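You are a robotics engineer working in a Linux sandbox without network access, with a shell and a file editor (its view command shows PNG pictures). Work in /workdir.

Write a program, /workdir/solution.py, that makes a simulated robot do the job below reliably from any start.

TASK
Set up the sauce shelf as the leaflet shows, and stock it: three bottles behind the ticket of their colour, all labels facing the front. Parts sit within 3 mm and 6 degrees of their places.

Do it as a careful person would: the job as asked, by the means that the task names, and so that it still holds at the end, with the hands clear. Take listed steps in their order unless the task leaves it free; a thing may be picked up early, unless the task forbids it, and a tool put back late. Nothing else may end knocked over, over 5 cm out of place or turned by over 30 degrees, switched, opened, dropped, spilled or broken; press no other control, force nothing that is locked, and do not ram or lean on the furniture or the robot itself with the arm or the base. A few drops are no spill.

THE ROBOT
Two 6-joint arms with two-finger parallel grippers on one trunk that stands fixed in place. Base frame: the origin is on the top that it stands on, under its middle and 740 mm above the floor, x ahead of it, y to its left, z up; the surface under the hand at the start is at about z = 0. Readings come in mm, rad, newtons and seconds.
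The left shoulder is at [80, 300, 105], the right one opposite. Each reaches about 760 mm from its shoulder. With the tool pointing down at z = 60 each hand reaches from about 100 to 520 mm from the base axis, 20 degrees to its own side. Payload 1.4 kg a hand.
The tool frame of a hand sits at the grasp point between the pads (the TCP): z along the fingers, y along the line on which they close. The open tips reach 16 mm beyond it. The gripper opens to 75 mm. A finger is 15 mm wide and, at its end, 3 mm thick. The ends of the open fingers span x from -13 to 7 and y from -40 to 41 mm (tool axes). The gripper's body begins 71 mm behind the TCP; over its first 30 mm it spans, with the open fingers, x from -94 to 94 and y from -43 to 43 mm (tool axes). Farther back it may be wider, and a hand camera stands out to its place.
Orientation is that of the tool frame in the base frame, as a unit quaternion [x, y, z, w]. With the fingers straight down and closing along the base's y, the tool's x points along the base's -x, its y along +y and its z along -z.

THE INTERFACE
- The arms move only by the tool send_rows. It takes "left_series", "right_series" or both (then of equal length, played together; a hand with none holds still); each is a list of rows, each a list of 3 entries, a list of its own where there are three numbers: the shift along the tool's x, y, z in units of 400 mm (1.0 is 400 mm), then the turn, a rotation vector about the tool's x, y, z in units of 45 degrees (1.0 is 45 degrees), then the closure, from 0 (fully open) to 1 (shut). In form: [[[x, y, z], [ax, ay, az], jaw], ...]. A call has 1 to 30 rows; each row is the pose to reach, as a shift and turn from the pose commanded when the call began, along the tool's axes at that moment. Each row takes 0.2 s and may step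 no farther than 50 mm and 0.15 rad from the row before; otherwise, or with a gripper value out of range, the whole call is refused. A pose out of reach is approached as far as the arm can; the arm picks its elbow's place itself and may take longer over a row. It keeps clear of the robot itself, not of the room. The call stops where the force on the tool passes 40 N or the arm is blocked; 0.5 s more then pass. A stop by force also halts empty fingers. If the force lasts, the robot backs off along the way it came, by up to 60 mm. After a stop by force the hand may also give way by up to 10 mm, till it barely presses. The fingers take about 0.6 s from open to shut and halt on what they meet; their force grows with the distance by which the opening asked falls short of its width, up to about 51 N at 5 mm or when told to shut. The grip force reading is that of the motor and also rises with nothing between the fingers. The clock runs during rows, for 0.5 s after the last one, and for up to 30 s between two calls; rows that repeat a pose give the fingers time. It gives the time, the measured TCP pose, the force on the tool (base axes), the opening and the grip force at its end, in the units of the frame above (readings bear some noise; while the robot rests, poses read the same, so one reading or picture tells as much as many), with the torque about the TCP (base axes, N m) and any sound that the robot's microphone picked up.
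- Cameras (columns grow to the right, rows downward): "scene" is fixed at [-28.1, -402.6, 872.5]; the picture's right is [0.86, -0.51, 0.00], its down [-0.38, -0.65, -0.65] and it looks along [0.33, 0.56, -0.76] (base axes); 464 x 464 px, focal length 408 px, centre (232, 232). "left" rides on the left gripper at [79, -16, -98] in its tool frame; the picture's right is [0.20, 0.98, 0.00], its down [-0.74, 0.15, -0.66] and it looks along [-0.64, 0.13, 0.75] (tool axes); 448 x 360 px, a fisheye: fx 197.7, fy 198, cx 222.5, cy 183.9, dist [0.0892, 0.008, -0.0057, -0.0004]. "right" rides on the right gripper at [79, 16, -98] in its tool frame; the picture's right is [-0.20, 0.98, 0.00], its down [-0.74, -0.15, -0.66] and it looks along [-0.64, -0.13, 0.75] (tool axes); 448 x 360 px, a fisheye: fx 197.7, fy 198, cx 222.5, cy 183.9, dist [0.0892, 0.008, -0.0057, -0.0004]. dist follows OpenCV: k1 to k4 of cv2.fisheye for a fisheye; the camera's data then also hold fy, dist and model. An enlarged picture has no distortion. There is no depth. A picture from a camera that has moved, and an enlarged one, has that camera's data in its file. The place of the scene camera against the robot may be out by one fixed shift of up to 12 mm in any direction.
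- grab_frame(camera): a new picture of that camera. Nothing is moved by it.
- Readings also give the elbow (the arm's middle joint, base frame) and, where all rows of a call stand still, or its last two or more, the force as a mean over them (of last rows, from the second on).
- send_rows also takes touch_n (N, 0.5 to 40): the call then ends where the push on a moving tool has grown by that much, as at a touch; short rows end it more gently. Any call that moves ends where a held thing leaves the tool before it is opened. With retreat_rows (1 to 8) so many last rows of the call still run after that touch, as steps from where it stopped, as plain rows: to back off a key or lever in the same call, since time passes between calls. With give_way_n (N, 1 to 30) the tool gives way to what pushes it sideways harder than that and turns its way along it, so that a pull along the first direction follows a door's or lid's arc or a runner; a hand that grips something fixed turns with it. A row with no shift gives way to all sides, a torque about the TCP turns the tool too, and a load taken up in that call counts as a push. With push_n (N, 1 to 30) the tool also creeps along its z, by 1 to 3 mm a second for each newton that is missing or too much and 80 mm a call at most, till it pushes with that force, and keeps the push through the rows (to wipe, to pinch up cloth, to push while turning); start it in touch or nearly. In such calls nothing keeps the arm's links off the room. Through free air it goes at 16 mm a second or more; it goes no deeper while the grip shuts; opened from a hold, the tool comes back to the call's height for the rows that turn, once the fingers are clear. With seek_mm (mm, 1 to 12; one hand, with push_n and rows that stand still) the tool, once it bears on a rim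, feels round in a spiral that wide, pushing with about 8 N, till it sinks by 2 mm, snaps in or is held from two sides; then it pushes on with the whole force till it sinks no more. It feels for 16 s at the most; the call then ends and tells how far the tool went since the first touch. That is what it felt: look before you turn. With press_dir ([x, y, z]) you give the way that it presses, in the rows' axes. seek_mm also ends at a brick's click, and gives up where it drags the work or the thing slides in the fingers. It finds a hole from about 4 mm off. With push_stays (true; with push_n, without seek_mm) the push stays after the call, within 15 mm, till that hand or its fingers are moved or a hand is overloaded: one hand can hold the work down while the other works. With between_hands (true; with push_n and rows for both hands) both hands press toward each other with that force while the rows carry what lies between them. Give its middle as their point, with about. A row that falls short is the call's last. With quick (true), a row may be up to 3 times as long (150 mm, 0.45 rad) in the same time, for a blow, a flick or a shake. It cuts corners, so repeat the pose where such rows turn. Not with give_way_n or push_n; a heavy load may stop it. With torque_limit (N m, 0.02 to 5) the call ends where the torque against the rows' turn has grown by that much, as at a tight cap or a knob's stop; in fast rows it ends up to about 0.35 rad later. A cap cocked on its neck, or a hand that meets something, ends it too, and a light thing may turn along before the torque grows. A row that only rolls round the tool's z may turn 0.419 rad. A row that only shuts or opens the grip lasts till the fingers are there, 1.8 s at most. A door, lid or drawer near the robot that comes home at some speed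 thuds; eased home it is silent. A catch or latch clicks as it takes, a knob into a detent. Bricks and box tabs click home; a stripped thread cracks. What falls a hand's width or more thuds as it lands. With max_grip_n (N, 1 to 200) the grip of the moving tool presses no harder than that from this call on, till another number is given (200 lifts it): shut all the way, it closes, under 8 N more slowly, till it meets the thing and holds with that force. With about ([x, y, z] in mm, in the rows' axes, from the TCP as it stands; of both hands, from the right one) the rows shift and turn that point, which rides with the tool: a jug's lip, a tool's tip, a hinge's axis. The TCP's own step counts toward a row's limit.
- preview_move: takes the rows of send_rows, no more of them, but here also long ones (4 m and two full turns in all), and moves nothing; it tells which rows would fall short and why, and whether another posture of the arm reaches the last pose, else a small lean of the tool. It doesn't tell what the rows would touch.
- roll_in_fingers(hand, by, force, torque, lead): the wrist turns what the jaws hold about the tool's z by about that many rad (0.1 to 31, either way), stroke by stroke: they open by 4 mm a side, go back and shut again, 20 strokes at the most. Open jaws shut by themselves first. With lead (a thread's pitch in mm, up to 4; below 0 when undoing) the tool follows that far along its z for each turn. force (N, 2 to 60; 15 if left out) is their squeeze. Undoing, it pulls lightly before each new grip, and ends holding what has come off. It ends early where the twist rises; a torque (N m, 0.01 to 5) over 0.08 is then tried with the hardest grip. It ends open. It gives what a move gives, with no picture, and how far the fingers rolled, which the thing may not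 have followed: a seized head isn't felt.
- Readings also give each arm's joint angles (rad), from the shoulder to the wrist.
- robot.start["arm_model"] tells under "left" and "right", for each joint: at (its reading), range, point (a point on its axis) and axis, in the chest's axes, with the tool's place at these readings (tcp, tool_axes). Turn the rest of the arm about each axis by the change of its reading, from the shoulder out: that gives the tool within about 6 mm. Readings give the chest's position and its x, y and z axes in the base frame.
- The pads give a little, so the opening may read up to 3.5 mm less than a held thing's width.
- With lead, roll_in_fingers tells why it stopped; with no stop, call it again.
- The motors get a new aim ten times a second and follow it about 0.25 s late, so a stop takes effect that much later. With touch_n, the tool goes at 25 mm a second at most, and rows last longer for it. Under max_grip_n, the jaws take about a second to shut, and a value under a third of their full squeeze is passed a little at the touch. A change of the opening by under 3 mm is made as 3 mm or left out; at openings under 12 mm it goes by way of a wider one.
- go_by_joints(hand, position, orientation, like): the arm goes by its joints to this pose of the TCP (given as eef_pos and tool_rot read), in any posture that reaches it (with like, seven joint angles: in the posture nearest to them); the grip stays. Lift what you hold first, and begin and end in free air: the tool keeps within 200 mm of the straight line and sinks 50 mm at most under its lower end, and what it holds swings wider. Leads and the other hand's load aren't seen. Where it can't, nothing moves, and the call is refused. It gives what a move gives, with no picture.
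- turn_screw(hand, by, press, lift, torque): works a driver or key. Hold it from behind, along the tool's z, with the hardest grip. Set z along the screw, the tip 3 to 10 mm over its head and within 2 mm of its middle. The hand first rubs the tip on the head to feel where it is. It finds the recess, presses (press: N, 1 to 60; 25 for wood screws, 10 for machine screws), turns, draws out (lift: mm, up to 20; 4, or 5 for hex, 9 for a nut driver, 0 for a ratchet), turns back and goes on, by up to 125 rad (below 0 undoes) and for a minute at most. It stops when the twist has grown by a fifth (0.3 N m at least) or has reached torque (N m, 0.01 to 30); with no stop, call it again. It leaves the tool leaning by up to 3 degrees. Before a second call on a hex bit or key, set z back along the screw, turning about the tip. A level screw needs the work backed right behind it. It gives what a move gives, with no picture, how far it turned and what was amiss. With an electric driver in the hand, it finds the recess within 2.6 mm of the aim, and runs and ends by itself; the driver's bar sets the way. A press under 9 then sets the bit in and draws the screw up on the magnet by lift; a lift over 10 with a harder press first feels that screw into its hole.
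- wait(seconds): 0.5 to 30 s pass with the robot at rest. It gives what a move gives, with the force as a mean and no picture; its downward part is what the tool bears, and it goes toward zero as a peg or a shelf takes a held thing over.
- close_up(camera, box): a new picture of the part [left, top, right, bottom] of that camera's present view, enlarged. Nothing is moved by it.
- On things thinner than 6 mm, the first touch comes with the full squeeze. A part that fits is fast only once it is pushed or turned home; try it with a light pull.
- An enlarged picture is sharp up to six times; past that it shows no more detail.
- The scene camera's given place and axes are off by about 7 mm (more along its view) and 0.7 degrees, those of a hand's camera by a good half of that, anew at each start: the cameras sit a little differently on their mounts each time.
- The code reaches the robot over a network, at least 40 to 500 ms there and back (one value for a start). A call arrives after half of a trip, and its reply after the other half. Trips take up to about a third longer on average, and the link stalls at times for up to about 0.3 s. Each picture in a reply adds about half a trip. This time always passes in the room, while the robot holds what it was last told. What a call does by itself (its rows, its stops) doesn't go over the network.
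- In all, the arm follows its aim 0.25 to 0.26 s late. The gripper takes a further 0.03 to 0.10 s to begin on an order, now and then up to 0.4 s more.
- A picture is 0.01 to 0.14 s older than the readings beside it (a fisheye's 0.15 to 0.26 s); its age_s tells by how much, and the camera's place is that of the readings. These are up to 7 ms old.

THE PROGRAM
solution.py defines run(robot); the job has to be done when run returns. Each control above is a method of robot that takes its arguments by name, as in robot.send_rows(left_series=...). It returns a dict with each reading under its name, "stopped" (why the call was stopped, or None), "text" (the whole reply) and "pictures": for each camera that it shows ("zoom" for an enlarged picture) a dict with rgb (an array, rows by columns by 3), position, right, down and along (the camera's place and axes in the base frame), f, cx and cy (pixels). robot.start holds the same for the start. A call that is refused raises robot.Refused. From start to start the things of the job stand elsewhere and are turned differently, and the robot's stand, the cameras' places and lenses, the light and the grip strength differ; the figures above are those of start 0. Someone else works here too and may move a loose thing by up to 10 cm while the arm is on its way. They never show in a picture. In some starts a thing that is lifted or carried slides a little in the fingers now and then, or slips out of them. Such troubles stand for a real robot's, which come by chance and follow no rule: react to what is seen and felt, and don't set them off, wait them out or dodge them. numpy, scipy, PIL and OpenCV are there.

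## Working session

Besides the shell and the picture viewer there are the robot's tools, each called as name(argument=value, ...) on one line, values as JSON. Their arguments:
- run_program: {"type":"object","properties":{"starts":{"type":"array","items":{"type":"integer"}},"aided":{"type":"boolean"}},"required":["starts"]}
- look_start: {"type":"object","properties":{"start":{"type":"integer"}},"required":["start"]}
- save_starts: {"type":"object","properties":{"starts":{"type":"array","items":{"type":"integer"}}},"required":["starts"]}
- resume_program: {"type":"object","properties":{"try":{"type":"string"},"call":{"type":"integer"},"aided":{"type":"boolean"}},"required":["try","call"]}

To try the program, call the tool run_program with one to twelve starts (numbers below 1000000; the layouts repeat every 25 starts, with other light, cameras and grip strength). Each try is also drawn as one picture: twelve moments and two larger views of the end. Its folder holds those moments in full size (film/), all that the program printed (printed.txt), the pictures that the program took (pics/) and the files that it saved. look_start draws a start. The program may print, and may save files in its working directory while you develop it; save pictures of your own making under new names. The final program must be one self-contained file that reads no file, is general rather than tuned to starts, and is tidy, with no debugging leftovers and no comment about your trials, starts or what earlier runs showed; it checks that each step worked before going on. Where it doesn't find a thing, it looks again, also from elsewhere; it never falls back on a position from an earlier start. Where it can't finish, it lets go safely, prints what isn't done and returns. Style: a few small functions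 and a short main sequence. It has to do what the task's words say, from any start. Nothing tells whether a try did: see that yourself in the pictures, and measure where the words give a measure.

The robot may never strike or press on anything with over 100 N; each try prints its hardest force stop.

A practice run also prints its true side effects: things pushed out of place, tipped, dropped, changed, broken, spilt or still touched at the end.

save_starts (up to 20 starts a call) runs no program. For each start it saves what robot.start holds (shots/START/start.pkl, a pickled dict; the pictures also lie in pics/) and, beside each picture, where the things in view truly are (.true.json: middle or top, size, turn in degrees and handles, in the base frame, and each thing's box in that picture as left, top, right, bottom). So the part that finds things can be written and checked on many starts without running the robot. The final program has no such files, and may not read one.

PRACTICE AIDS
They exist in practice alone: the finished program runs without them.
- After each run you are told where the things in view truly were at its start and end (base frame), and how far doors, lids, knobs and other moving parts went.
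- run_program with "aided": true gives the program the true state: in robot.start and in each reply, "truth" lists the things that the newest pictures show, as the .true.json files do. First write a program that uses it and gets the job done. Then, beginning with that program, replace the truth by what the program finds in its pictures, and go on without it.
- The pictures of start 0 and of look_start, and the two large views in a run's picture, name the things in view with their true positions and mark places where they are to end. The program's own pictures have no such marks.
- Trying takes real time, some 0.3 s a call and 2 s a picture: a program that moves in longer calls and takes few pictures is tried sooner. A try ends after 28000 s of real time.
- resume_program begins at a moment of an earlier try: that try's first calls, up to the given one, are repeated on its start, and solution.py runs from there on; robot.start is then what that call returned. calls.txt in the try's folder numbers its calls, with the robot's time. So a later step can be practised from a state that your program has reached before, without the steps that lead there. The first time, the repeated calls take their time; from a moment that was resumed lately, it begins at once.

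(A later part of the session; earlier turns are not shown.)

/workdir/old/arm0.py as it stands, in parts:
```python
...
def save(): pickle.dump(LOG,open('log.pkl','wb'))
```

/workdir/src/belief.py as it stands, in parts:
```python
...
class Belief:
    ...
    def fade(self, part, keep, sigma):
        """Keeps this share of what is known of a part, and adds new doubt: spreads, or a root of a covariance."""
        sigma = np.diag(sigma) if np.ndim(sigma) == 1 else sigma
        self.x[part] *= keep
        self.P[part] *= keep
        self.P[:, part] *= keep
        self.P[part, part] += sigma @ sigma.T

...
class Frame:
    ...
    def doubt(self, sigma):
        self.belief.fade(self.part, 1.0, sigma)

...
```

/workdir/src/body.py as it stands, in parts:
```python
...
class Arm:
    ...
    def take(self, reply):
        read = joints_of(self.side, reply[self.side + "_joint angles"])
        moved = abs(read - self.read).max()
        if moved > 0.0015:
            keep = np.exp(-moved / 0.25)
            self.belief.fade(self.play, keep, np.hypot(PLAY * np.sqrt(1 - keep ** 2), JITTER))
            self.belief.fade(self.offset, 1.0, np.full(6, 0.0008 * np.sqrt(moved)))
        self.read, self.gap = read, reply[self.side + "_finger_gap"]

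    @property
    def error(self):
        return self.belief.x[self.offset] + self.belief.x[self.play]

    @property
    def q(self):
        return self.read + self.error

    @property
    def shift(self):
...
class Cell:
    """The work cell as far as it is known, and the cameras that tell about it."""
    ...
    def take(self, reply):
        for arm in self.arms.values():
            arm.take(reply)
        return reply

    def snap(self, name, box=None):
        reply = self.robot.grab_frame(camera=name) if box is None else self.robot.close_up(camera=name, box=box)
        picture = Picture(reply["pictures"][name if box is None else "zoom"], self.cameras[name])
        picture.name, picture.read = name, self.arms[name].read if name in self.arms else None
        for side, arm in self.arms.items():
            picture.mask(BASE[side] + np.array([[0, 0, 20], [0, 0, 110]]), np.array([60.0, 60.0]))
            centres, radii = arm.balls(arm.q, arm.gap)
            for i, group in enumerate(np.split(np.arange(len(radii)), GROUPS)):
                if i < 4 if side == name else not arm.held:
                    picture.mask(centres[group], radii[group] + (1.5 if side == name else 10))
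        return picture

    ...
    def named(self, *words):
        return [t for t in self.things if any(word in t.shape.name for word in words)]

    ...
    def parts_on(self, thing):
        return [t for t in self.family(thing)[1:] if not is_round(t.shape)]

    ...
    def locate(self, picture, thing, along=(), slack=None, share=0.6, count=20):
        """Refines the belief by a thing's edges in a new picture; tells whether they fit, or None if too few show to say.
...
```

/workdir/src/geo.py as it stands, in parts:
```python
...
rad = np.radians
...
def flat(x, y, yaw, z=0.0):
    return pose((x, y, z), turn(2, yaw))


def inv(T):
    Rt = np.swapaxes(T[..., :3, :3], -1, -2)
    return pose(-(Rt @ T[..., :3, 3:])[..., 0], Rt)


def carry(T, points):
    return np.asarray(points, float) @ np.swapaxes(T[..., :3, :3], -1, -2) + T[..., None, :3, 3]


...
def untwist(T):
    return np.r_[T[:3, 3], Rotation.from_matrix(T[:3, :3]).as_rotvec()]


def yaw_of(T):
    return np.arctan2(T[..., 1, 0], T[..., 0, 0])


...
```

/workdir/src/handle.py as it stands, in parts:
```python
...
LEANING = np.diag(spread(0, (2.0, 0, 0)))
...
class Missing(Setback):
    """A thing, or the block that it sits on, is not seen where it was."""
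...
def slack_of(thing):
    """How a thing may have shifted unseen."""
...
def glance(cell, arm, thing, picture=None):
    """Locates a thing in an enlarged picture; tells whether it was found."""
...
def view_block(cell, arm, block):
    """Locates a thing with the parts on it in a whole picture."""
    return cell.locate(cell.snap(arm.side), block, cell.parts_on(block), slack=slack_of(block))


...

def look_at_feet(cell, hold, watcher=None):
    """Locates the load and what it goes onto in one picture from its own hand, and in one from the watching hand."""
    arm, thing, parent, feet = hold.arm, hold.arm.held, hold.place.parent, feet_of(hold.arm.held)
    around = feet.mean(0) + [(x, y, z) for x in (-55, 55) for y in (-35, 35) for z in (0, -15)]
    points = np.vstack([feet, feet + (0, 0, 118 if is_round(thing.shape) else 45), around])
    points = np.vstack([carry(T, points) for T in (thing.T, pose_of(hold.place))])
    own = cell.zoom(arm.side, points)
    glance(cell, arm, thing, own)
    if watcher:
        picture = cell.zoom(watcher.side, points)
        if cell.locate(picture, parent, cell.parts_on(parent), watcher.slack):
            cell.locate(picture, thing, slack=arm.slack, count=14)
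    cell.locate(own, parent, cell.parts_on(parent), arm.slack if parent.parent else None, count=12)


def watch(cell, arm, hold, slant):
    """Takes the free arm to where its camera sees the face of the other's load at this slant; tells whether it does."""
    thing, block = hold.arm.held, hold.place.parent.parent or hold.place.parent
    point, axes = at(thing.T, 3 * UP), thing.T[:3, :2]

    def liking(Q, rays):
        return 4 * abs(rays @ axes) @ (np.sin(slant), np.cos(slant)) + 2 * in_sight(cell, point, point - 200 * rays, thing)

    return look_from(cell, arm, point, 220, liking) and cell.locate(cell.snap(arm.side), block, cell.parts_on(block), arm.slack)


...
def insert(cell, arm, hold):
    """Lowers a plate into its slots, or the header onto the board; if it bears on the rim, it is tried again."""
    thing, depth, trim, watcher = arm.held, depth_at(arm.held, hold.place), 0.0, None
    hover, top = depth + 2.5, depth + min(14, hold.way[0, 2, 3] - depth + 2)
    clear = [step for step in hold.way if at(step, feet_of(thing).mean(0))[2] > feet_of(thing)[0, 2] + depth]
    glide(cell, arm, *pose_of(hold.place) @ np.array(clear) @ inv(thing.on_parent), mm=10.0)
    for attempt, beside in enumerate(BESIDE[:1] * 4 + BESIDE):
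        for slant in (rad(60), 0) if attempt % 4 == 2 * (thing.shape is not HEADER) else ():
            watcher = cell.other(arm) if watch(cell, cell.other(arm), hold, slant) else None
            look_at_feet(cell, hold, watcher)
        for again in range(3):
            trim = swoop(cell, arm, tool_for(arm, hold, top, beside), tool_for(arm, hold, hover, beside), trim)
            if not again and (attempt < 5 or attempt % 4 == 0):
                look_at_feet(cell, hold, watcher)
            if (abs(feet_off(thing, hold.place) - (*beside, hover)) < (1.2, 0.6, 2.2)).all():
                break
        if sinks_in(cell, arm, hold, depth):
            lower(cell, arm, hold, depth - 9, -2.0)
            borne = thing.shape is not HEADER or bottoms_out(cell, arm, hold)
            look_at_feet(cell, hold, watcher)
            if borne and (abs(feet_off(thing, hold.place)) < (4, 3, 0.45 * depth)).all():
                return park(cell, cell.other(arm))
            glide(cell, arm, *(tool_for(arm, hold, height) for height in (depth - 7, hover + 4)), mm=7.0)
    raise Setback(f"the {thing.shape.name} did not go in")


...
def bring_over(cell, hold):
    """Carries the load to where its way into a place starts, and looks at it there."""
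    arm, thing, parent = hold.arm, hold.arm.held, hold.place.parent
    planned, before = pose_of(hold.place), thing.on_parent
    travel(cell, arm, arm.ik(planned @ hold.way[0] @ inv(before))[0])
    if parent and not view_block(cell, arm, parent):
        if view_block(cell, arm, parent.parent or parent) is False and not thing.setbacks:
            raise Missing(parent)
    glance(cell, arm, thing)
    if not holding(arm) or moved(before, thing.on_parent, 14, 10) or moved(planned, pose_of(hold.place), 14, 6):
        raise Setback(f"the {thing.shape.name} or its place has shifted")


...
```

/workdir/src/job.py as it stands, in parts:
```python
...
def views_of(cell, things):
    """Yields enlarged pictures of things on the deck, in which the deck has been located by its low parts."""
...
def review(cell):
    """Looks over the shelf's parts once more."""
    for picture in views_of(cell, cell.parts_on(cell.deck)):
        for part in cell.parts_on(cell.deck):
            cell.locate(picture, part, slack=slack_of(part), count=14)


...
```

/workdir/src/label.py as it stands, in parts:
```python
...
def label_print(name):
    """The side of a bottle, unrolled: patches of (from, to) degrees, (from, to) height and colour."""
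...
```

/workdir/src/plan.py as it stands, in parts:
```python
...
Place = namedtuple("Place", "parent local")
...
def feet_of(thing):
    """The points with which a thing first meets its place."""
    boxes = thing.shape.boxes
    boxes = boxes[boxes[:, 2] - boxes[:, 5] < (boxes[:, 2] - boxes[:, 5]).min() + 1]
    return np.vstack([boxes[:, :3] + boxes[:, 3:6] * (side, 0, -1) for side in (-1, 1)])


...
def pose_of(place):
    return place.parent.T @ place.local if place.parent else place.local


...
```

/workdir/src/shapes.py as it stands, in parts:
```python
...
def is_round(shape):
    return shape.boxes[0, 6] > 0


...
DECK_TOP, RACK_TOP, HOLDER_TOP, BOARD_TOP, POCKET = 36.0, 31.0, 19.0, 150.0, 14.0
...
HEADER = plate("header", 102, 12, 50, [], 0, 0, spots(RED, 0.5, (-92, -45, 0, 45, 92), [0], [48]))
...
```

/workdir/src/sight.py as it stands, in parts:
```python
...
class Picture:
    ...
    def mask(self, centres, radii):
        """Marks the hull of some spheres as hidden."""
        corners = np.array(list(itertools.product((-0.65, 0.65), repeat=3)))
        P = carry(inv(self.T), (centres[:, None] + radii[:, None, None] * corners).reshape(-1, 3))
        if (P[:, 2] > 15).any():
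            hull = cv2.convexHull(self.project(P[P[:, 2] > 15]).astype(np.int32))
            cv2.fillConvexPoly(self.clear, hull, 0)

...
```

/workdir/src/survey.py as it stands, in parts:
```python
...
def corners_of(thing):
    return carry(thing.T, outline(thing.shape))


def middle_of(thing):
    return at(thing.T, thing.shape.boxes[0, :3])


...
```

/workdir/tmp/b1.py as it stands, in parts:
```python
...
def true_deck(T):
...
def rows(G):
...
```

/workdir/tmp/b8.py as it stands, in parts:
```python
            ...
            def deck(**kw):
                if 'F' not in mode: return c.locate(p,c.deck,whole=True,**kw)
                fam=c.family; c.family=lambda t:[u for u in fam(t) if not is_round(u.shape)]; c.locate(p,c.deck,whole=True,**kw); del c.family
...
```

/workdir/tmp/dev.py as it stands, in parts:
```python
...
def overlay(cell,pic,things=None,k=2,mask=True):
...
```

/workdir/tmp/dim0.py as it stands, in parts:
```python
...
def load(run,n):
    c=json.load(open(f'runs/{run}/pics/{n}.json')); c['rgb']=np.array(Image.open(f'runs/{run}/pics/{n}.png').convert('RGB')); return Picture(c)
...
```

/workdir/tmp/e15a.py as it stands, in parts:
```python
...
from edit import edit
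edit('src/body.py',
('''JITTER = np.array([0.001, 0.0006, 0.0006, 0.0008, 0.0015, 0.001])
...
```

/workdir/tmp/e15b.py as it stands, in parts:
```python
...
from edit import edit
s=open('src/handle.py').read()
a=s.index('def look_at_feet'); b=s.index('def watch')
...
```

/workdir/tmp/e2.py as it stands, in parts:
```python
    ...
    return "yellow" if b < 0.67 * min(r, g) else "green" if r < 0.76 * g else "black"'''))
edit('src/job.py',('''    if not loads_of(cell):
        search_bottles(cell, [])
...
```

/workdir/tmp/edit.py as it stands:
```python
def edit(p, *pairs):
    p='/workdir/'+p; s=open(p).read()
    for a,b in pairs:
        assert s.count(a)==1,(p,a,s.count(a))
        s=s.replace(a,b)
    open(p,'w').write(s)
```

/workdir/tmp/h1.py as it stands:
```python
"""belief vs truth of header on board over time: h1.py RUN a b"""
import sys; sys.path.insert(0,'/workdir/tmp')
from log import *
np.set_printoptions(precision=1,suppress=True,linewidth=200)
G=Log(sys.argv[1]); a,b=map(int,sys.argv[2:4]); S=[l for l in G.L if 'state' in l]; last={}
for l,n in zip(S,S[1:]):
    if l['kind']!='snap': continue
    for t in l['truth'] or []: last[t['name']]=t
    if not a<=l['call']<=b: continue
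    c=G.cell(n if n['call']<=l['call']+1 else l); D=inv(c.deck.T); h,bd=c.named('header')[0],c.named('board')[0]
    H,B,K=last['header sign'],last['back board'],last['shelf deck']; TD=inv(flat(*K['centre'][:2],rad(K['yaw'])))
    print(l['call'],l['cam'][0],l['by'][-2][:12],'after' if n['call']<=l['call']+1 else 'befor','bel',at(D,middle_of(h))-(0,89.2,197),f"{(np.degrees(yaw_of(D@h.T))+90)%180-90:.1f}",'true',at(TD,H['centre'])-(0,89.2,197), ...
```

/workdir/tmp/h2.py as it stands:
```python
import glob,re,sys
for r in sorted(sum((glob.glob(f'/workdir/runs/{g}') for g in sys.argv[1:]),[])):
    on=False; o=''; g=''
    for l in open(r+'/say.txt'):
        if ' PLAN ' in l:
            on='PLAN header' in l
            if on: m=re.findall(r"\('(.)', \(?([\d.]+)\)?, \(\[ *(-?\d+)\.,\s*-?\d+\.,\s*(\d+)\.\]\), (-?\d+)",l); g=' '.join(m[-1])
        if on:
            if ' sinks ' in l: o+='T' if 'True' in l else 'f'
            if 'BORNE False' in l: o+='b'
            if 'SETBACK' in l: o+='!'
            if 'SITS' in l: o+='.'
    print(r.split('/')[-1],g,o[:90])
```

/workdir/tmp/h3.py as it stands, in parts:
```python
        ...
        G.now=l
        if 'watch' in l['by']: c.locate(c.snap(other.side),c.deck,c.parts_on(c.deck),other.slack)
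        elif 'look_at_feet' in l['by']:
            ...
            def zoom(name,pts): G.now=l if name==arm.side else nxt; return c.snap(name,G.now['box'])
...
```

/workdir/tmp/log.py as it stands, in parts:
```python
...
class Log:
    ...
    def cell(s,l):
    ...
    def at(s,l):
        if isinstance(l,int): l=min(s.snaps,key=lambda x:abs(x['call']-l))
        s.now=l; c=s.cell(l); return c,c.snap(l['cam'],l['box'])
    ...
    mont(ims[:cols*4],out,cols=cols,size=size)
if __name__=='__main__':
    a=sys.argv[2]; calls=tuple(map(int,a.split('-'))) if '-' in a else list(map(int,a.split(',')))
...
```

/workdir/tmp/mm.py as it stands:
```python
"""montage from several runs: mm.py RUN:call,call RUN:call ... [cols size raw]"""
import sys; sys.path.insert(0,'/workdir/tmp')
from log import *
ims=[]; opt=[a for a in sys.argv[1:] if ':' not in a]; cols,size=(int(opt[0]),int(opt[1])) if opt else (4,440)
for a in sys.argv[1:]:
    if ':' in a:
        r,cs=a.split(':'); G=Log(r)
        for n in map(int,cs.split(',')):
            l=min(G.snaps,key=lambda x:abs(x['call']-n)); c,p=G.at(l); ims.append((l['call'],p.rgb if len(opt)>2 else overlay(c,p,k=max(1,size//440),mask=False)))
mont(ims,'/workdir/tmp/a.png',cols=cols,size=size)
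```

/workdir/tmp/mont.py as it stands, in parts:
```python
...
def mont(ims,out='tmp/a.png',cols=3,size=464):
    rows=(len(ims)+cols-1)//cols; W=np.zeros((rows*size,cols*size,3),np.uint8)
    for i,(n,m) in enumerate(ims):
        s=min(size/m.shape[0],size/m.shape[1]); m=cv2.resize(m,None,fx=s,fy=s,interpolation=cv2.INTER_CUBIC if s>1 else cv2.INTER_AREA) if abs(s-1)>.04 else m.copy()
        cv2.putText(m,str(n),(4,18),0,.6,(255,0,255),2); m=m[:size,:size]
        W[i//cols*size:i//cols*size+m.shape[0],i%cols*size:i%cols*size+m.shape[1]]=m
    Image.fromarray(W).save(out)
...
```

```bash
cd /workdir; python tmp/mm.py 031_start215:275,279,280,281,283,284 3 520; python tmp/h1.py 031_start215 270 300
```

```text
274 l bring_over after bel [-0.6 15.5 36.5] 0.3 true [-0.4 18.  36. ] 0.0 | board bel [-0. -0.  0.] true [-0.3 -0.1  0. ] 
275 l bring_over after bel [ 1.2 15.2 37. ] 0.4 true [-0.4 18.  36. ] 0.0 | board bel [ 0. -0.  0.] true [-0.3 -0.1  0. ] 
276 l glance befor bel [ 1.2 15.2 37. ] 0.4 true [-0.4 18.  36. ] 0.0 | board bel [ 0. -0.  0.] true [-0.3 -0.1  0. ] 
279 r watch after bel [-5.   5.4 26.7] -0.1 true [-1.2  2.  26. ] 0.0 | board bel [ 0. -0.  0.] true [-0.3 -0.1  0. ] 
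280 l look_at_feet after bel [-2.8 12.5 26.2] 0.2 true [-1.2  2.  26. ] 0.0 | board bel [-0.   0.5  0. ] true [-0.3 -0.1  0. ] 
281 r look_at_feet befor bel [-2.8 12.5 26.2] 0.2 true [-1.2  2.  26. ] 0.0 | board bel [-0.   0.5  0. ] true [-0.3 -0.1  0. ] 
283 l look_at_feet after bel [ 2.1  2.6 14.6] 0.3 true [ 7.3 -7.5 14. ] 1.0 | board bel [-0.1  0.2  0. ] true [-0.3 -0.1  0. ] 
284 r look_at_feet befor bel [ 2.1  2.6 14.6] 0.3 true [ 7.3 -7.5 14. ] 1.0 | board bel [-0.1  0.2  0. ] true [-0.3 -0.1  0. ] 
292 l look_at_feet after bel [-3.2  2.8 -3.5] -0.1 true [ 4.3 -7.3 -5. ] 0.0 | board bel [-0.1 -0.   0. ] true [-0.3  0.9  0. ] 
293 r look_at_feet befor bel [-3.2  2.8 -3.5] -0.1 true [ 4.3 -7.3 -5. ] 0.0 | board bel [-0.1 -0.   0. ] true [-0.3  0.9  0. ] 
296 l look_at_feet after bel [ 8.6  0.8 14.1] 0.2 true [ 9.2 -8.6 14. ] 0.0 | board bel [-0.1  0.3  0. ] true [-0.3  0.9  0. ] 
297 r look_at_feet befor bel [ 8.6  0.8 14.1] 0.2 true [ 9.2 -8.6 14. ] 0.0 | board bel [-0.1  0.3  0. ] true [-0.3  0.9  0. ] 
```

View /workdir/tmp/a.png

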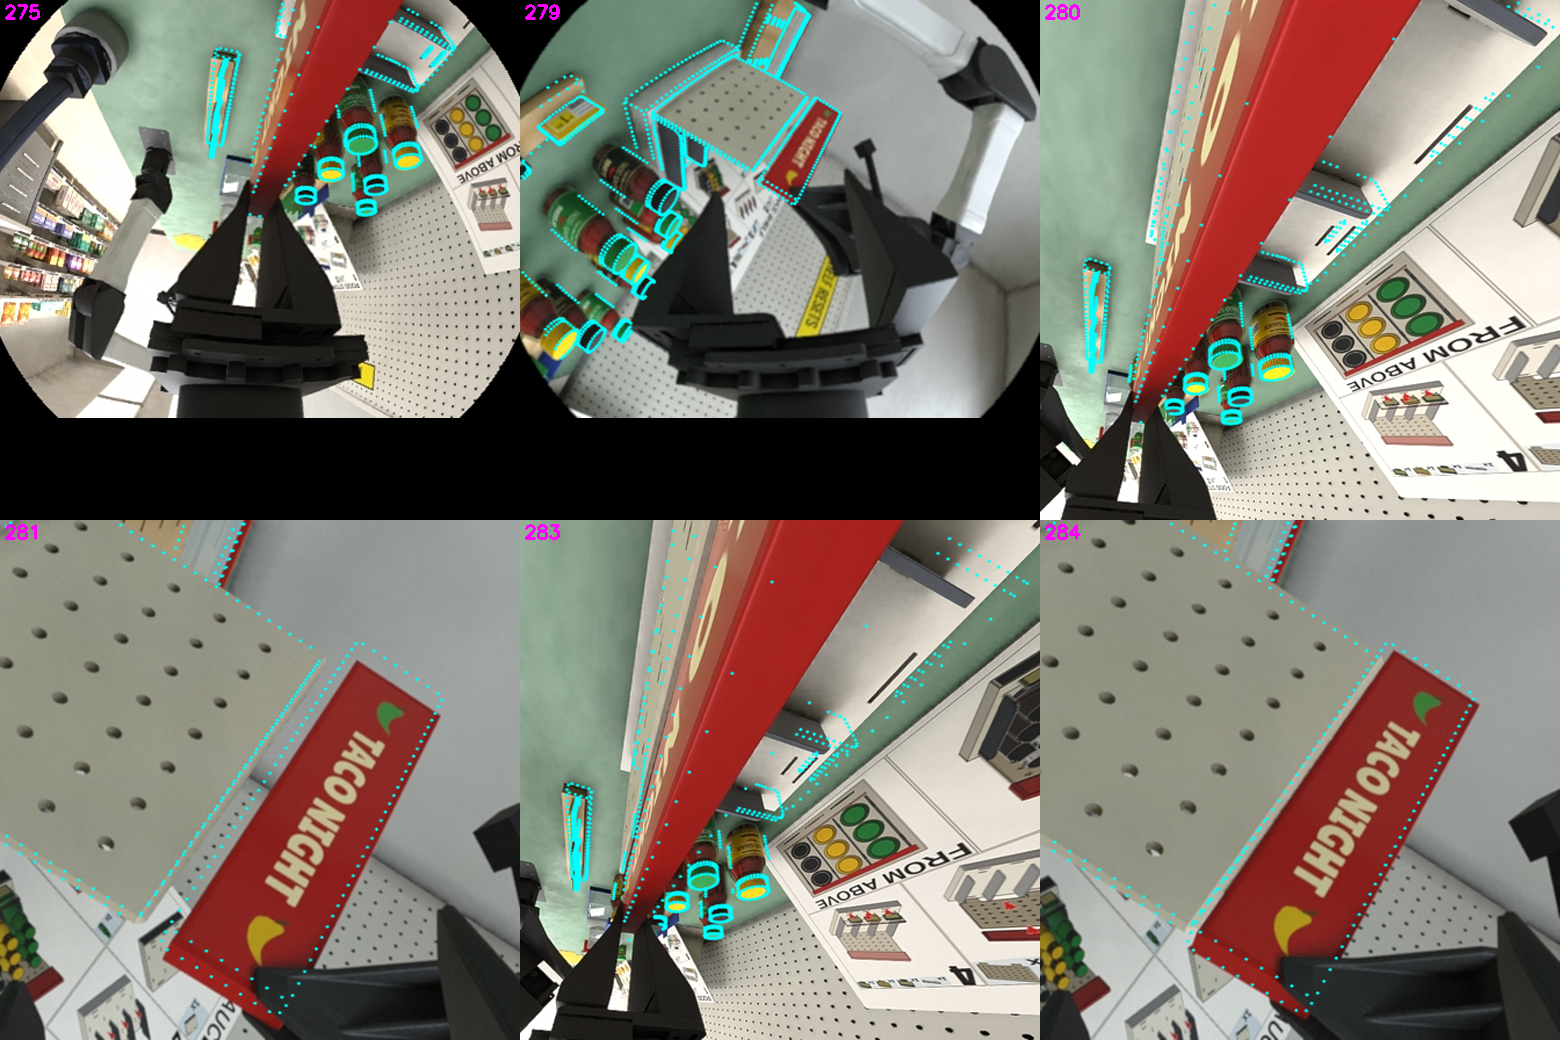

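```bash
cd /workdir; cat > tmp/h4.py <<'EOF'
import sys; sys.path.insert(0,'/workdir/tmp')
from log import *
np.set_printoptions(precision=1,suppress=True,linewidth=200)
G=Log('031_start215'); S={l['call']:l for l in G.snaps}; c,p=G.at(S[279]); ims=[]
arm,other=c.arms['left'],c.arms['right']; board,header=c.named('board')[0],c.named('header')[0]
def show(n,p): p.T=p.camera.T; ims.append((n,overlay(c,p,k=max(1,600//p.rgb.shape[0]+1),mask=False))); print(n,at(inv(c.deck.T),middle_of(header))-(0,89.2,197),other.error*57.3)
_m=Cell.match
def m(s,*a,**k): r=_m(s,*a,**k); print('   ',r.count,round(r.share,2),untwist(inv(inv(a[0].camera.T)@a[1].T)@r.C)*[1,1,1,57,57,57]); return r
Cell.match=m
show(0,p); print(c.locate(p,c.deck,c.parts_on(c.deck),other.slack)); show(1,p)
G.now=S[281]; p=c.snap('right',S[281]['box']); show(2,p)
print(c.locate(p,board,[],other.slack)); show(3,p)
print(c.locate(p,header,[],arm.slack)); show(4,p)
mont(ims,'/workdir/tmp/a.png',cols=3,size=600)
EOF
python tmp/h4.py
```

```text
0 [ 0.  -0.7 26.7] [-0.3 -0.1  0.8  3.1  0.1  2.2]
    387 0.62 [ 2.4 -1.7  5.6 -0.1 -0.6 -0.1]
    387 0.61 [ 3.3 -1.7  5.1  0.2 -0.9 -0.2]
True
1 [ 0.  -0.6 26.7] [-0.2  0.1  0.9  3.4  0.1  2.4]
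2 [ 0.  -0.6 26.7] [-0.2  0.1  0.9  3.4  0.1  2.4]
    102 0.35 [-0.4  0.1 -0.3 -0.2 -0.  -0.3]
    111 0.6 [-1.8  3.4 10.9  0.2 -0.2  0.7]
True
3 [-0.  -0.6 26.7] [-0.5 -0.3  2.1  3.2  0.2  0.7]
    94 0.16 [ 0.3 -3.8 -0.6  0.8 -0.  -0.8]
    92 0.33 [ 0.7 -4.8  5.3 -1.1  0.1 -0.7]
False
4 [-0.  -0.6 26.7] [-0.5 -0.3  2.1  3.2  0.2  0.7]
```

View /workdir/tmp/a.png

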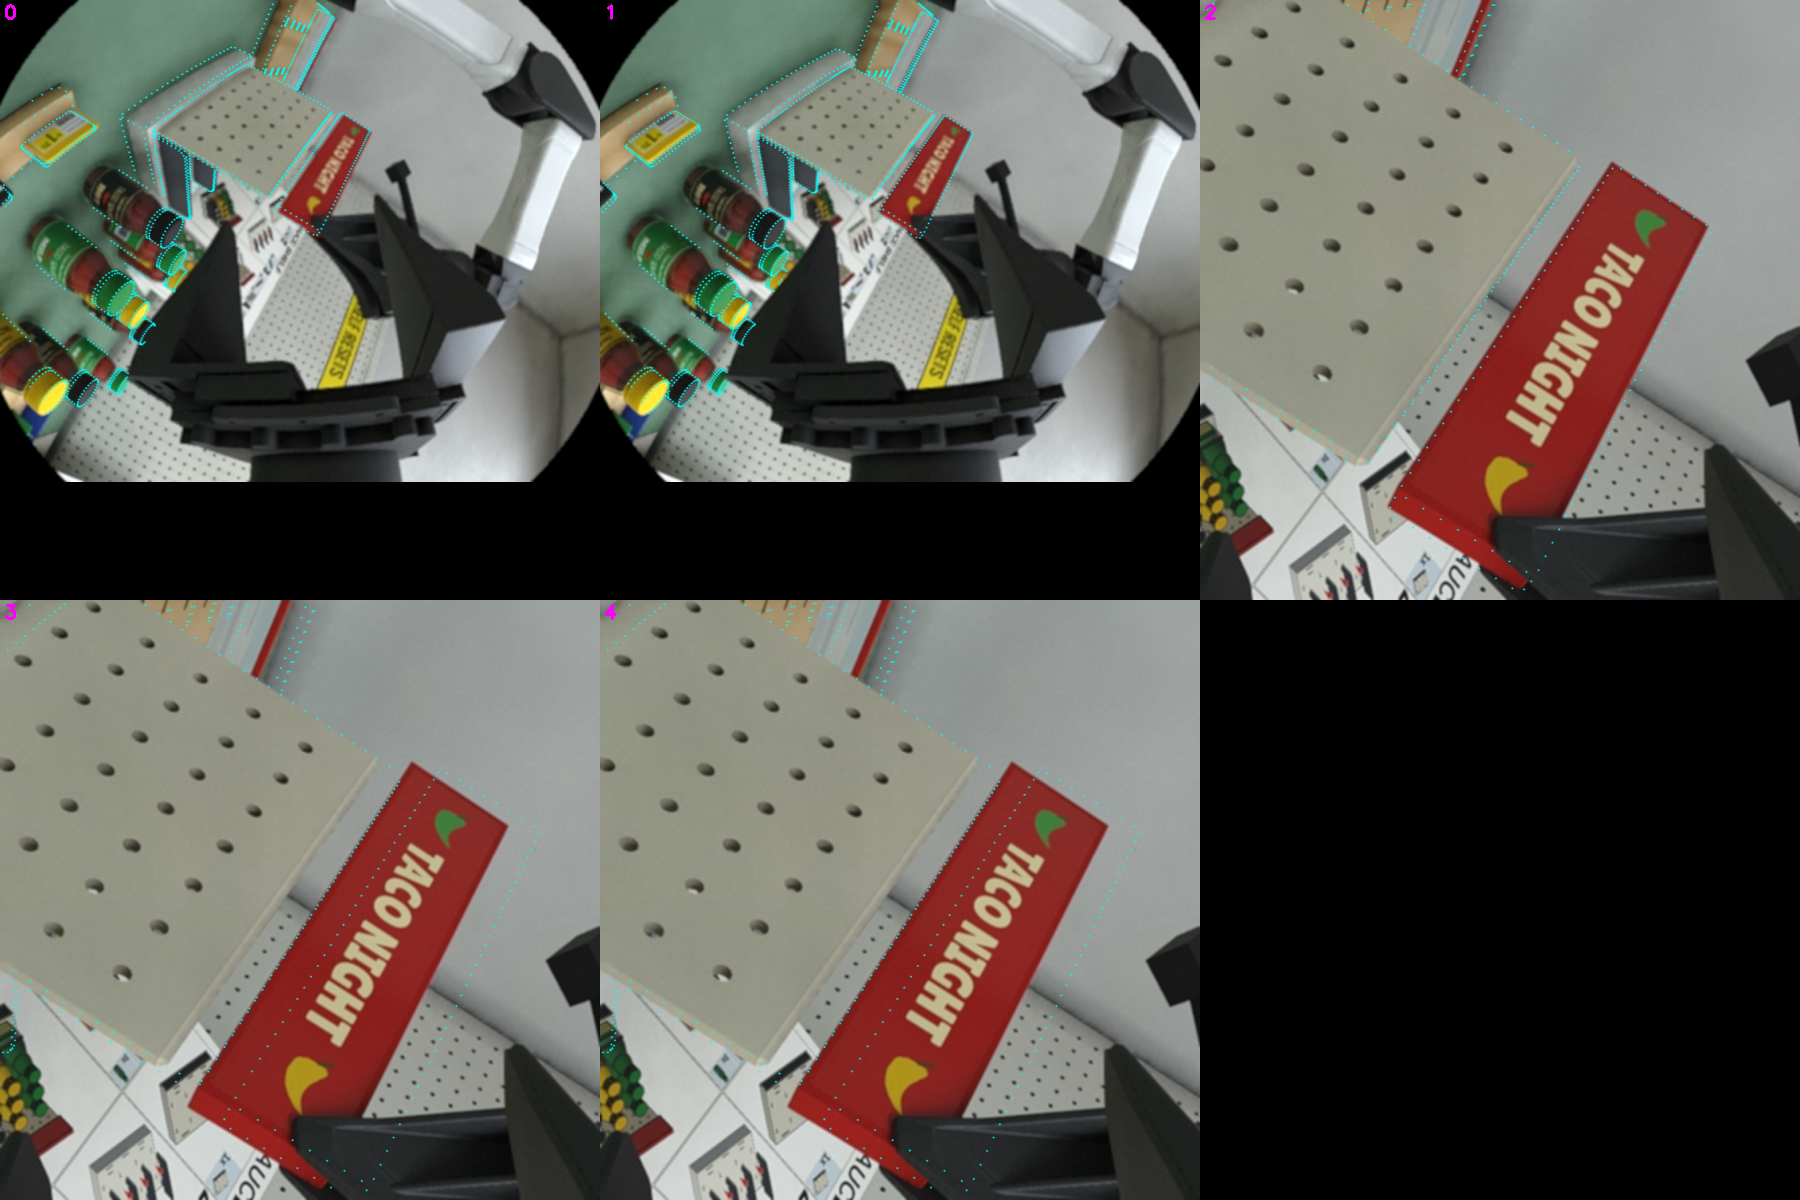

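```bash
cd /workdir; cat > tmp/e15c.py <<'EOF'
import sys; sys.path.insert(0,'tmp')
from edit import edit
s=open('src/handle.py').read()
a=s.index('def look_at_feet'); b=s.index('def watch')
s=s[:a]+'''def look_at_feet(cell, hold, watcher=None):
    """Locates the load, and beside it what it goes onto, in a picture from its own hand and one from the watching hand."""
    arm, thing, parent, feet = hold.arm, hold.arm.held, hold.place.parent, feet_of(hold.arm.held)
    around = feet.mean(0) + [(x, y, z) for x in (-55, 55) for y in (-35, 35) for z in (0, -15)]
    points = np.vstack([feet, feet + (0, 0, 118 if is_round(thing.shape) else 45), around])
    points = np.vstack([carry(T, points) for T in (thing.T, pose_of(hold.place))])
    pictures = [cell.zoom(arm.side, points)]
    glance(cell, arm, thing, pictures[0])
    if watcher:
        watcher.doubt(0.5)
        pictures.append(cell.zoom(watcher.side, points))
        cell.locate(pictures[1], thing, count=14)
    for picture in pictures[::-1]:
        if thing.shape is HEADER:
            picture.mask(corners_of(thing), np.full(8, 1.5))
        cell.locate(picture, parent, cell.parts_on(parent), count=12)


'''+s[b:]
open('src/handle.py','w').write(s)
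edit('src/body.py',
('''    @property
    def error(self):''','''    def doubt(self, share):
        self.belief.fade(self.play, 1.0, share * self.slack.root)

    @property
    def error(self):'''))
edit('src/handle.py',
('''        for slant in (rad(60), 0) if attempt % 4 == 2 * (thing.shape is not HEADER) else ():
            watcher = cell.other(arm) if watch(cell, cell.other(arm), hold, slant) else None
            look_at_feet(cell, hold, watcher)
''','''        if attempt % 4 == 2 * (thing.shape is not HEADER):
            arm.doubt(0.7)
            for slant in (rad(60), 0):
                watcher = cell.other(arm) if watch(cell, cell.other(arm), hold, slant) else None
                look_at_feet(cell, hold, watcher)
'''))
edit('tmp/h3.py',("if 'watch' in l['by']: c.locate","if 'watch' in l['by']: arm.doubt(.7); c.locate"))
EOF
python tmp/e15c.py; grep -n "def corners_of" -A6 src/*.py; OMP_NUM_THREADS=1 python tmp/h3.py '031_start219,031_start215' v; cat tmp/g2_*.txt | wc -l
```

```text
src/survey.py:10:def corners_of(thing):
src/survey.py-11-    return carry(thing.T, outline(thing.shape))
src/survey.py-12-
src/survey.py-13-
src/survey.py-14-def middle_of(thing):
src/survey.py-15-    return at(thing.T, thing.shape.boxes[0, :3])
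src/survey.py-16-
12Traceback (most recent call last):
  File "/workdir/tmp/h3.py", line 28, in <module>
    c.zoom=zoom; look_at_feet(c,hold,other if two else None); looks+=1
                 ~~~~~~~~~~~~^^^^^^^^^^^^^^^^^^^^^^^^^^^^^^^
  File "/workdir/src/handle.py", line 164, in look_at_feet
    picture.mask(corners_of(thing), np.full(8, 1.5))
    ~~~~~~~~~~~~^^^^^^^^^^^^^^^^^^^^^^^^^^^^^^^^^^^^
  File "/workdir/src/sight.py", line 43, in mask
    P = carry(inv(self.T), (centres[:, None] + radii[:, None, None] * corners).reshape(-1, 3))
                            ~~~~~~~~~~~~~~~~~^~~~~~~~~~~~~~~~~~~~~~~~~~~~~~~~
ValueError: operands could not be broadcast together with shapes (30,1,3) (8,8,3) 
```

```bash
cd /workdir; python - <<'EOF'
import sys; sys.path.insert(0,'tmp')
from edit import edit
edit('src/sight.py',("radii[:, None, None] * corners","np.reshape(radii, (-1, 1, 1)) * corners"))
edit('src/handle.py',("np.full(8, 1.5)","1.5"))
edit('src/body.py',("np.array([[0, 0, 20], [0, 0, 110]]), np.array([60.0, 60.0]))","np.array([[0, 0, 20], [0, 0, 110]]), 60.0)"))
EOF
grep -n "def outline" -A10 src/*.py; OMP_NUM_THREADS=1 python tmp/h3.py '031_start219,031_start215' v; ls -la tmp/g2_*.pkl
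```

```text
src/room.py:31:def outline(shape):
src/room.py-32-    """Some points on a shape's edges, or round its rims."""
src/room.py-33-    if is_round(shape):
src/room.py-34-        return np.array([(x, y, z) for r, z in ((25, 0), (25, 28), (25, 56), (25, 84), (CAP_RADIUS, 118))
src/room.py-35-                         for x, y in arc(0, 0, r, np.arange(0, 360, 30))])
src/room.py-36-    points = shape.edges[:, :3]
src/room.py-37-    return points[np.unique(np.round(points / 16), axis=0, return_index=True)[1]]
src/room.py-38-
src/room.py-39-
src/room.py-40-def with_slide(points):
src/room.py-41-    """The points of a load, and its lowest ones once more, as if it had slid down in the fingers."""
031_start215 8
  280 d+6 h+0 h+2 b-0 b+0 [[1.1, 1.5, 27.0], [1.1, 1.9, 25.8]]
  283 h+0 h+1 b-0 b+0 [[9.3, -9.0, 15.2], [9.3, -5.0, 14.2]]
  292 h+7 h+2 b-0 b+1 [[9.7, -9.0, -6.3], [9.7, -6.2, -1.5]]
  296 h+1 h+1 b-0 b+1 [[11.3, -12.2, 12.3], [11.3, -10.6, 13.9]]
  304 h+1 h+2 b-0 b+0 [[3.6, -10.9, -4.8], [3.5, -10.7, -8.4]]
  308 h+0 h+2 b+3 b+2 [[3.2, -10.9, 18.0], [3.2, -11.9, 18.6]]
  316 h+0 h+1 b-0 b+1 [[3.9, -9.2, -1.5], [3.9, -11.5, -3.4]]
  320 h+0 h+1 b+1 b+1 [[5.2, -9.3, 19.1], [5.2, -8.9, 20.4]]
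031_start219 8
  259 d+2 h+0 h+7 b+4 b-0 [[2.1, 3.6, 28.7], [2.1, 2.6, 30.0]]
  262 h+0 h+4 b+2 b?0 [[0.2, 0.3, 17.4], [0.1, 4.3, 15.2]]
  269 h+0 h+2 b+3 b?0 [[4.0, 5.6, 17.5], [3.9, 5.9, 18.8]]
  275 h+0 h+3 b+1 b?0 [[1.0, -1.3, 15.8], [1.0, 2.8, 16.0]]
  280 h+0 h+2 b+0 b?0 [[1.5, 1.5, 16.4], [1.5, 4.7, 17.0]]
  287 h+0 h+1 b+1 b?0 [[0.1, 1.2, 20.8], [0.1, 4.0, 19.4]]
  308 h+0 h+5 b+1 b+2 [[0.8, -4.4, 16.6], [0.7, 0.9, 16.1]]
  327 h+0 h+3 b+2 b?0 [[-1.1, -3.2, 16.9], [-1.1, 0.7, 16.2]]
-rw-r--r-- 1 agent agent 64308177 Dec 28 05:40 tmp/g2_0.pkl
-rw-r--r-- 1 agent agent 44989533 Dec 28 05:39 tmp/g2_1.pkl
```

```bash
cd /workdir; cat > tmp/h5.py <<'EOF'
"""replay header insertions with variants of look_at_feet: h5.py GLOB part"""
import sys; sys.path.insert(0,'/workdir/tmp')
from log import *
from b1 import true_deck
def make(own_slack,mask,wd,w_slack=False,count=12):
  def look(cell,hold,watcher,zoom):
    arm,thing,parent=hold.arm,hold.arm.held,hold.place.parent; R=[]
    pictures=[zoom(arm.side)]; R.append(glance(cell,arm,thing,pictures[0]))
    if watcher:
        watcher.doubt(wd); pictures.append(zoom(watcher.side)); R.append(cell.locate(pictures[1],thing,count=14))
    for p in pictures[::-1]:
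        if mask: p.mask(corners_of(thing),mask)
        R.append(cell.locate(p,parent,[],arm.slack if own_slack and p is pictures[0] else Slack(parent.part,LEANING) if w_slack else None,count=count))
    return R
  return look
VAR=dict(plain=make(0,1.5,.5),slack=make(1,1.5,.5),slack0=make(1,.3,.5),slackw0=make(1,.3,.1),lean=make(1,.3,.3,True))
def held(l):
    for a,d in l['state']['arms'].items():
        if d['held'] is not None and l['state']['things'][d['held']]['name']=='header': return a
def rel(c):
    h,b=c.named('header')[0],c.named('board')[0]; top=at(b.T,(0,0,150)); M=inv(c.deck.T)
    return np.r_[at(M,middle_of(h))-at(M,top)-(0,0,11),(np.degrees(yaw_of(inv(b.T)@h.T))+90)%180-90]
out=[]
for r in sorted(sum((glob.glob('/workdir/runs/'+g) for g in sys.argv[1].split(',')),[]))[int(sys.argv[2])::2]:
    G=Log(r); I=[i for i,l in enumerate(G.L) if l['kind']=='snap' and held(l) and ('watch' in l['by'] or 'look_at_feet' in l['by'])]
    if not I: continue
    for name,look in VAR.items():
        c=G.cell(G.L[I[0]]); arm=c.arms[held(G.L[I[0]])]; other=c.other(arm); board=c.named('board')[0]
        if name=='lean': board.doubt(LEANING*.5)
        place=Place(board,flat(0,0,np.pi*(board.local[0,0]<0),BOARD_TOP-POCKET)); hold=namedtuple('H','arm place')(arm,place); looks=0; skip=None; last={}
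        for m in G.L[:I[0]]:
            if m['kind']=='snap':
                for t in m['truth'] or []: last[t['name']]=t
        for i in range(I[0],len(G.L)):
            l=G.L[i]
            if l['kind']=='call' and 'left_joint angles' in l['reply'] and l['name'] not in('grab_frame','close_up'): c.take(l['reply'])
            if l['kind']!='snap' or l is skip: continue
            if not held(l) or looks>3: break
            G.now=l
            if 'watch' in l['by']: arm.doubt(.7); c.locate(c.snap(other.side),c.deck,c.parts_on(c.deck),other.slack)
            elif 'look_at_feet' in l['by']:
                j,nxt=next((j,m) for j,m in enumerate(G.L) if j>i and m['kind']=='snap'); two=nxt['cam']==other.side and 'look_at_feet' in nxt['by']; skip=nxt if two else None
                def zoom(name): G.now=l if name==arm.side else nxt; return c.snap(name,G.now['box'])
                R=look(c,hold,other if two else None,zoom); looks+=1; fresh=False
                for m in [l]+[nxt]*two:
                    for t in m['truth'] or []: last[t['name']]=t; fresh|=t['name']=='header sign'
                H,B,K=last['header sign'],last['back board'],last['shelf deck']; TD=true_deck([K,B])
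                tr=np.r_[at(inv(TD),H['centre'])-(0,89.2,197),(H['yaw']-np.degrees(yaw_of(TD))+90)%180-90]
                if fresh: out.append((name,G.number,looks,l['call'],R,rel(c),tr))
pickle.dump(out,open(f'/workdir/tmp/h5_{sys.argv[2]}.pkl','wb'))
EOF
cat > tmp/h6.py <<'EOF'
import pickle,numpy as np
np.set_printoptions(precision=1,suppress=True,linewidth=200)
O=sum((pickle.load(open(f'/workdir/tmp/h5_{i}.pkl','rb')) for i in (0,1)),[])
for n in dict.fromkeys(o[0] for o in O):
    A=[o for o in O if o[0]==n]; E=np.array([o[5]-o[6] for o in A]); ok=np.array([[r is True for r in o[4]] for o in A if len(o[4])==4])
    print(n,len(A),'median',np.median(E,0),'mad',1.48*np.median(abs(E-np.median(E,0)),0),'sd',E.std(0),'ok',ok.mean(0).round(2).tolist(),'bad y',[(o[1],o[2],round(e[1],1)) for o,e in zip(A,E) if abs(e[1])>3.2])
EOF
export OMP_NUM_THREADS=1; time (python tmp/h5.py '028_start*,031_start*' 0 & python tmp/h5.py '028_start*,031_start*' 1; wait); python tmp/h6.py
```

```text
plain 81 median [ 0.   0.6 -0.2 -0.1] mad [0.7 1.3 1.  0.4] sd [0.9 2.  1.3 0.5] ok [1.0, 1.0, 0.95, 0.58] bad y [(125, 1, np.float64(5.6)), (200, 1, np.float64(5.0)), (200, 2, np.float64(5.5)), (200, 3, np.float64(5.4)), (213, 1, np.float64(4.3)), (213, 2, np.float64(5.7)), (126, 1, np.float64(5.6)), (209, 1, np.float64(6.2)), (209, 2, np.float64(4.9)), (219, 1, np.float64(4.7)), (219, 3, np.float64(4.0)), (219, 4, np.float64(3.9))]
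slack 81 median [-0.1  0.4 -0.3 -0.1] mad [0.7 1.1 1.3 0.4] sd [1.2 2.4 1.6 0.4] ok [1.0, 1.0, 0.98, 0.67] bad y [(125, 1, np.float64(5.6)), (200, 1, np.float64(5.0)), (200, 2, np.float64(5.5)), (200, 3, np.float64(5.4)), (213, 1, np.float64(4.3)), (213, 2, np.float64(5.7)), (173, 2, np.float64(-6.4)), (173, 3, np.float64(-8.2)), (215, 1, np.float64(-9.4)), (215, 2, np.float64(-4.0))]
slack0 81 median [-0.1  0.5 -0.3 -0.1] mad [0.8 1.1 1.2 0.4] sd [0.8 2.1 1.6 0.4] ok [1.0, 1.0, 0.96, 0.67] bad y [(125, 1, np.float64(5.6)), (200, 1, np.float64(5.0)), (200, 2, np.float64(5.5)), (200, 3, np.float64(5.4)), (213, 1, np.float64(4.3)), (213, 2, np.float64(5.7)), (173, 2, np.float64(-6.4)), (173, 3, np.float64(-8.2))]
slackw0 81 median [-0.1  0.6 -0.6 -0.1] mad [0.9 1.1 0.9 0.3] sd [0.9 1.9 1.8 0.4] ok [1.0, 1.0, 0.94, 0.68] bad y [(125, 1, np.float64(5.6)), (125, 2, np.float64(3.4)), (200, 1, np.float64(5.2)), (200, 2, np.float64(5.7)), (200, 3, np.float64(5.3)), (213, 1, np.float64(4.6)), (213, 2, np.float64(6.0)), (213, 3, np.float64(3.2)), (142, 3, np.float64(-4.9)), (219, 4, np.float64(3.2))]
lean 81 median [-0.1  0.4 -0.5 -0.1] mad [0.7 1.3 1.  0.3] sd [0.8 2.2 1.5 0.4] ok [1.0, 1.0, 0.96, 0.69] bad y [(125, 1, np.float64(5.7)), (200, 1, np.float64(5.1)), (200, 2, np.float64(5.6)), (200, 3, np.float64(5.3)), (213, 1, np.float64(4.8)), (213, 2, np.float64(5.9)), (142, 3, np.float64(5.0)), (173, 2, np.float64(-6.3)), (173, 3, np.float64(-7.4)), (215, 4, np.float64(-4.6)), (219, 4, np.float64(3.5))]
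real	1m8.920s
user	2m8.291s
sys	0m3.728s
```

```bash
cd /workdir; python - <<'EOF'
import sys; sys.path.insert(0,'tmp')
from edit import edit
edit('tmp/h5.py',("arm.slack if own_slack and p is pictures[0] else","(arm.slack if own_slack==1 else Slack(parent.part,LEANING*.7)) if own_slack and p is pictures[0] else"),
("VAR=dict(plain=make(0,1.5,.5),slack=make(1,1.5,.5),slack0=make(1,.3,.5),slackw0=make(1,.3,.1),lean=make(1,.3,.3,True))","VAR=dict(plain=make(0,.6,.3),own15=make(2,1.5,.3),own6=make(2,.6,.3),both=make(2,.6,.3,True))"))
edit('tmp/h6.py',("round(e[1],1))","float(round(e[1],1)))"))
EOF
export OMP_NUM_THREADS=1; time (python tmp/h5.py '028_start*,031_start*' 0 & python tmp/h5.py '028_start*,031_start*' 1; wait); python tmp/h6.py; python tmp/h2.py '028_start*' | head -20;  python tmp/h2.py '031_start*' | head -20
```

```text
plain 81 median [-0.   0.5 -0.2 -0.1] mad [0.7 1.4 1.  0.4] sd [0.9 2.1 1.3 0.5] ok [1.0, 1.0, 0.95, 0.59] bad y [(125, 1, 5.8), (125, 2, 3.3), (200, 1, 5.1), (200, 2, 5.6), (200, 3, 5.4), (213, 1, 4.8), (213, 2, 6.0), (126, 1, 5.5), (209, 1, 6.2), (209, 2, 5.1), (219, 1, 4.6), (219, 2, 5.6), (219, 3, 4.7), (219, 4, 4.0)]
own15 81 median [ 0.   0.5 -0.3 -0.1] mad [0.6 1.4 1.  0.4] sd [0.8 1.9 1.2 0.4] ok [1.0, 1.0, 0.95, 0.63] bad y [(125, 1, 5.8), (125, 2, 3.2), (200, 1, 5.1), (200, 2, 5.6), (200, 3, 5.4), (213, 1, 4.8), (213, 2, 6.0), (209, 1, 6.2), (209, 2, 5.1)]
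own6 81 median [ 0.   0.5 -0.3 -0.1] mad [0.6 1.3 1.  0.4] sd [0.8 1.9 1.3 0.4] ok [1.0, 1.0, 0.95, 0.63] bad y [(125, 1, 5.8), (125, 2, 3.2), (200, 1, 5.1), (200, 2, 5.6), (200, 3, 5.4), (213, 1, 4.8), (213, 2, 6.0), (209, 1, 6.2), (209, 2, 5.1)]
both 81 median [ 0.   0.4 -0.4 -0.1] mad [0.6 1.1 0.9 0.4] sd [0.9 1.8 1.2 0.4] ok [1.0, 1.0, 0.95, 0.67] bad y [(125, 1, 5.8), (200, 1, 5.1), (200, 2, 5.6), (200, 3, 5.3), (213, 1, 4.8), (213, 2, 5.9), (142, 3, 5.0)]
028_start125 r 0.63 62 49 70 !fT.
028_start126 l 0.75 0 49 60 T.
028_start127 r 0.61 60 47 80 !T.
028_start130 r 0.61 -60 26 100 TTTT.
028_start134 l 0.83 0 49 60 T.
028_start140 l 0.67 -90 49 30 T.
028_start141 r 0.82 29 22 50 TTfTT.
028_start142 l 0.92 0 49 30 T.
028_start147 r 0.6 -60 23 100 fT.
028_start156 r 0.85 -1 46 70 T.
028_start158 r 0.75 31 43 70 T.
028_start173 l 0.96 0 49 30 T.
031_start200 r 0.77 30 47 70 !fT.
031_start202 r 0.62 61 49 80 T.
031_start203 r 0.64 61 42 80 T.
031_start205 r 0.66 -61 22 80 TfT.
031_start208 r 0.72 31 44 70 TT.!!!
031_start209 l 0.83 0 49 60 T.
031_start213 r 0.63 61 48 90 T.
031_start215 l 0.62 -90 49 30 TbTbTbTbTbTbTbTbTbTbTbTbTbTbTbTbTbTbTbTbTbTbTbTbTbTbTbTbTb!TbTbTbTbTbTbTbTbTbTbTbTbTbTbTbT
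031_start217 l 0.92 0 49 30 T.
031_start219 r 0.02 61 43 82 !fffffffffffffffffffffffffffff!fffffffffffffffffffffffffffff!TfffffffffffTffffffffffffffff
031_start222 r 0.57 -90 24 80 !!T.
031_start223 l 0.96 0 49 30 T.
real	0m52.132s
user	1m37.433s
sys	0m3.189s
```

```bash
cd /workdir; cat > tmp/e15d.py <<'EOF'
import sys; sys.path.insert(0,'tmp')
from edit import edit
s=open('src/handle.py').read()
a=s.index('    pictures = [cell.zoom(arm.side, points)]'); b=s.index('def watch')
s=s[:a]+'''    views = [(cell.zoom(arm.side, points), slack_of(parent) if parent.parent else None)]
    glance(cell, arm, thing, views[0][0])
    if watcher:
        watcher.doubt(0.3)
        views.insert(0, (cell.zoom(watcher.side, points), None))
        cell.locate(views[0][0], thing, count=14)
    for picture, slack in views:
        if thing.shape is HEADER:
            picture.mask(corners_of(thing), 1.0)
        cell.locate(picture, parent, cell.parts_on(parent), slack, count=12)


'''+s[b:]
open('src/handle.py','w').write(s)
edit('src/handle.py',
('''        if view_block(cell, arm, parent.parent or parent) is False and not thing.setbacks:
            raise Missing(parent)
''','''        block = parent.parent or parent
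        if view_block(cell, arm, block) is False and not thing.setbacks and not cell.locate(cell.snap("scene"), block):
            raise Missing(block)
'''))
edit('src/job.py',
('''    for picture in views_of(cell, cell.parts_on(cell.deck)):
        for part in cell.parts_on(cell.deck):
            cell.locate(picture, part, slack=slack_of(part), count=14)
''','''    parts = [part for part in cell.things if part.parent is cell.deck and not is_round(part.shape)]
    for picture in views_of(cell, cell.parts_on(cell.deck)):
        for part in parts:
            cell.locate(picture, part, cell.parts_on(part), slack_of(part), count=14)
'''))
EOF
python tmp/e15d.py
cat > tmp/g3.py <<'EOF'
import sys; sys.path.insert(0,'/workdir/tmp')
from log import *
np.set_printoptions(precision=1,suppress=True,linewidth=200)
def load():
    O=sum((pickle.load(open(f'/workdir/tmp/g2_{i}.pkl','rb')) for i in (0,1)),[])
    return O
def unpack(o):
    keep=np.unpackbits(o['keep'])[:128*360].reshape(128,360)>0; C=np.zeros((128,360,3),np.float32); W=np.zeros((128,360),np.float32); C[keep]=o['colours']; W[keep]=o['w']; return C,W
if __name__=='__main__':
    O=load(); print(len(O)); run,n=int(sys.argv[1]),int(sys.argv[2]); rows=[]
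    for col in('green','yellow','black'):
        for row in range(3):
            ims=[np.zeros((128,360,3))]*4
            for o in O:
                if (o['run'],o['n'],o['col'],o['row'])==(run,n,col,row):
                    C,W=unpack(o); im=np.ascontiguousarray((C*(W>0)[...,None]*(.5+.5*W[...,None]))[::-1]); cv2.putText(im,f"{col[0]}{row} {W.sum():.0f} t{o['true'][2]:.0f}",(0,12),0,.45,(1,0,1)); ims[o['v']]=im
            rows.append(np.hstack(ims+[label_print(col+' bottle')[::-1]]))
    Image.fromarray(np.uint8(np.clip(np.vstack(rows)*1.2,0,1)**.8*255)).save('/workdir/tmp/a.png')
EOF
python tmp/g3.py 213 6
```

```text
1908
```

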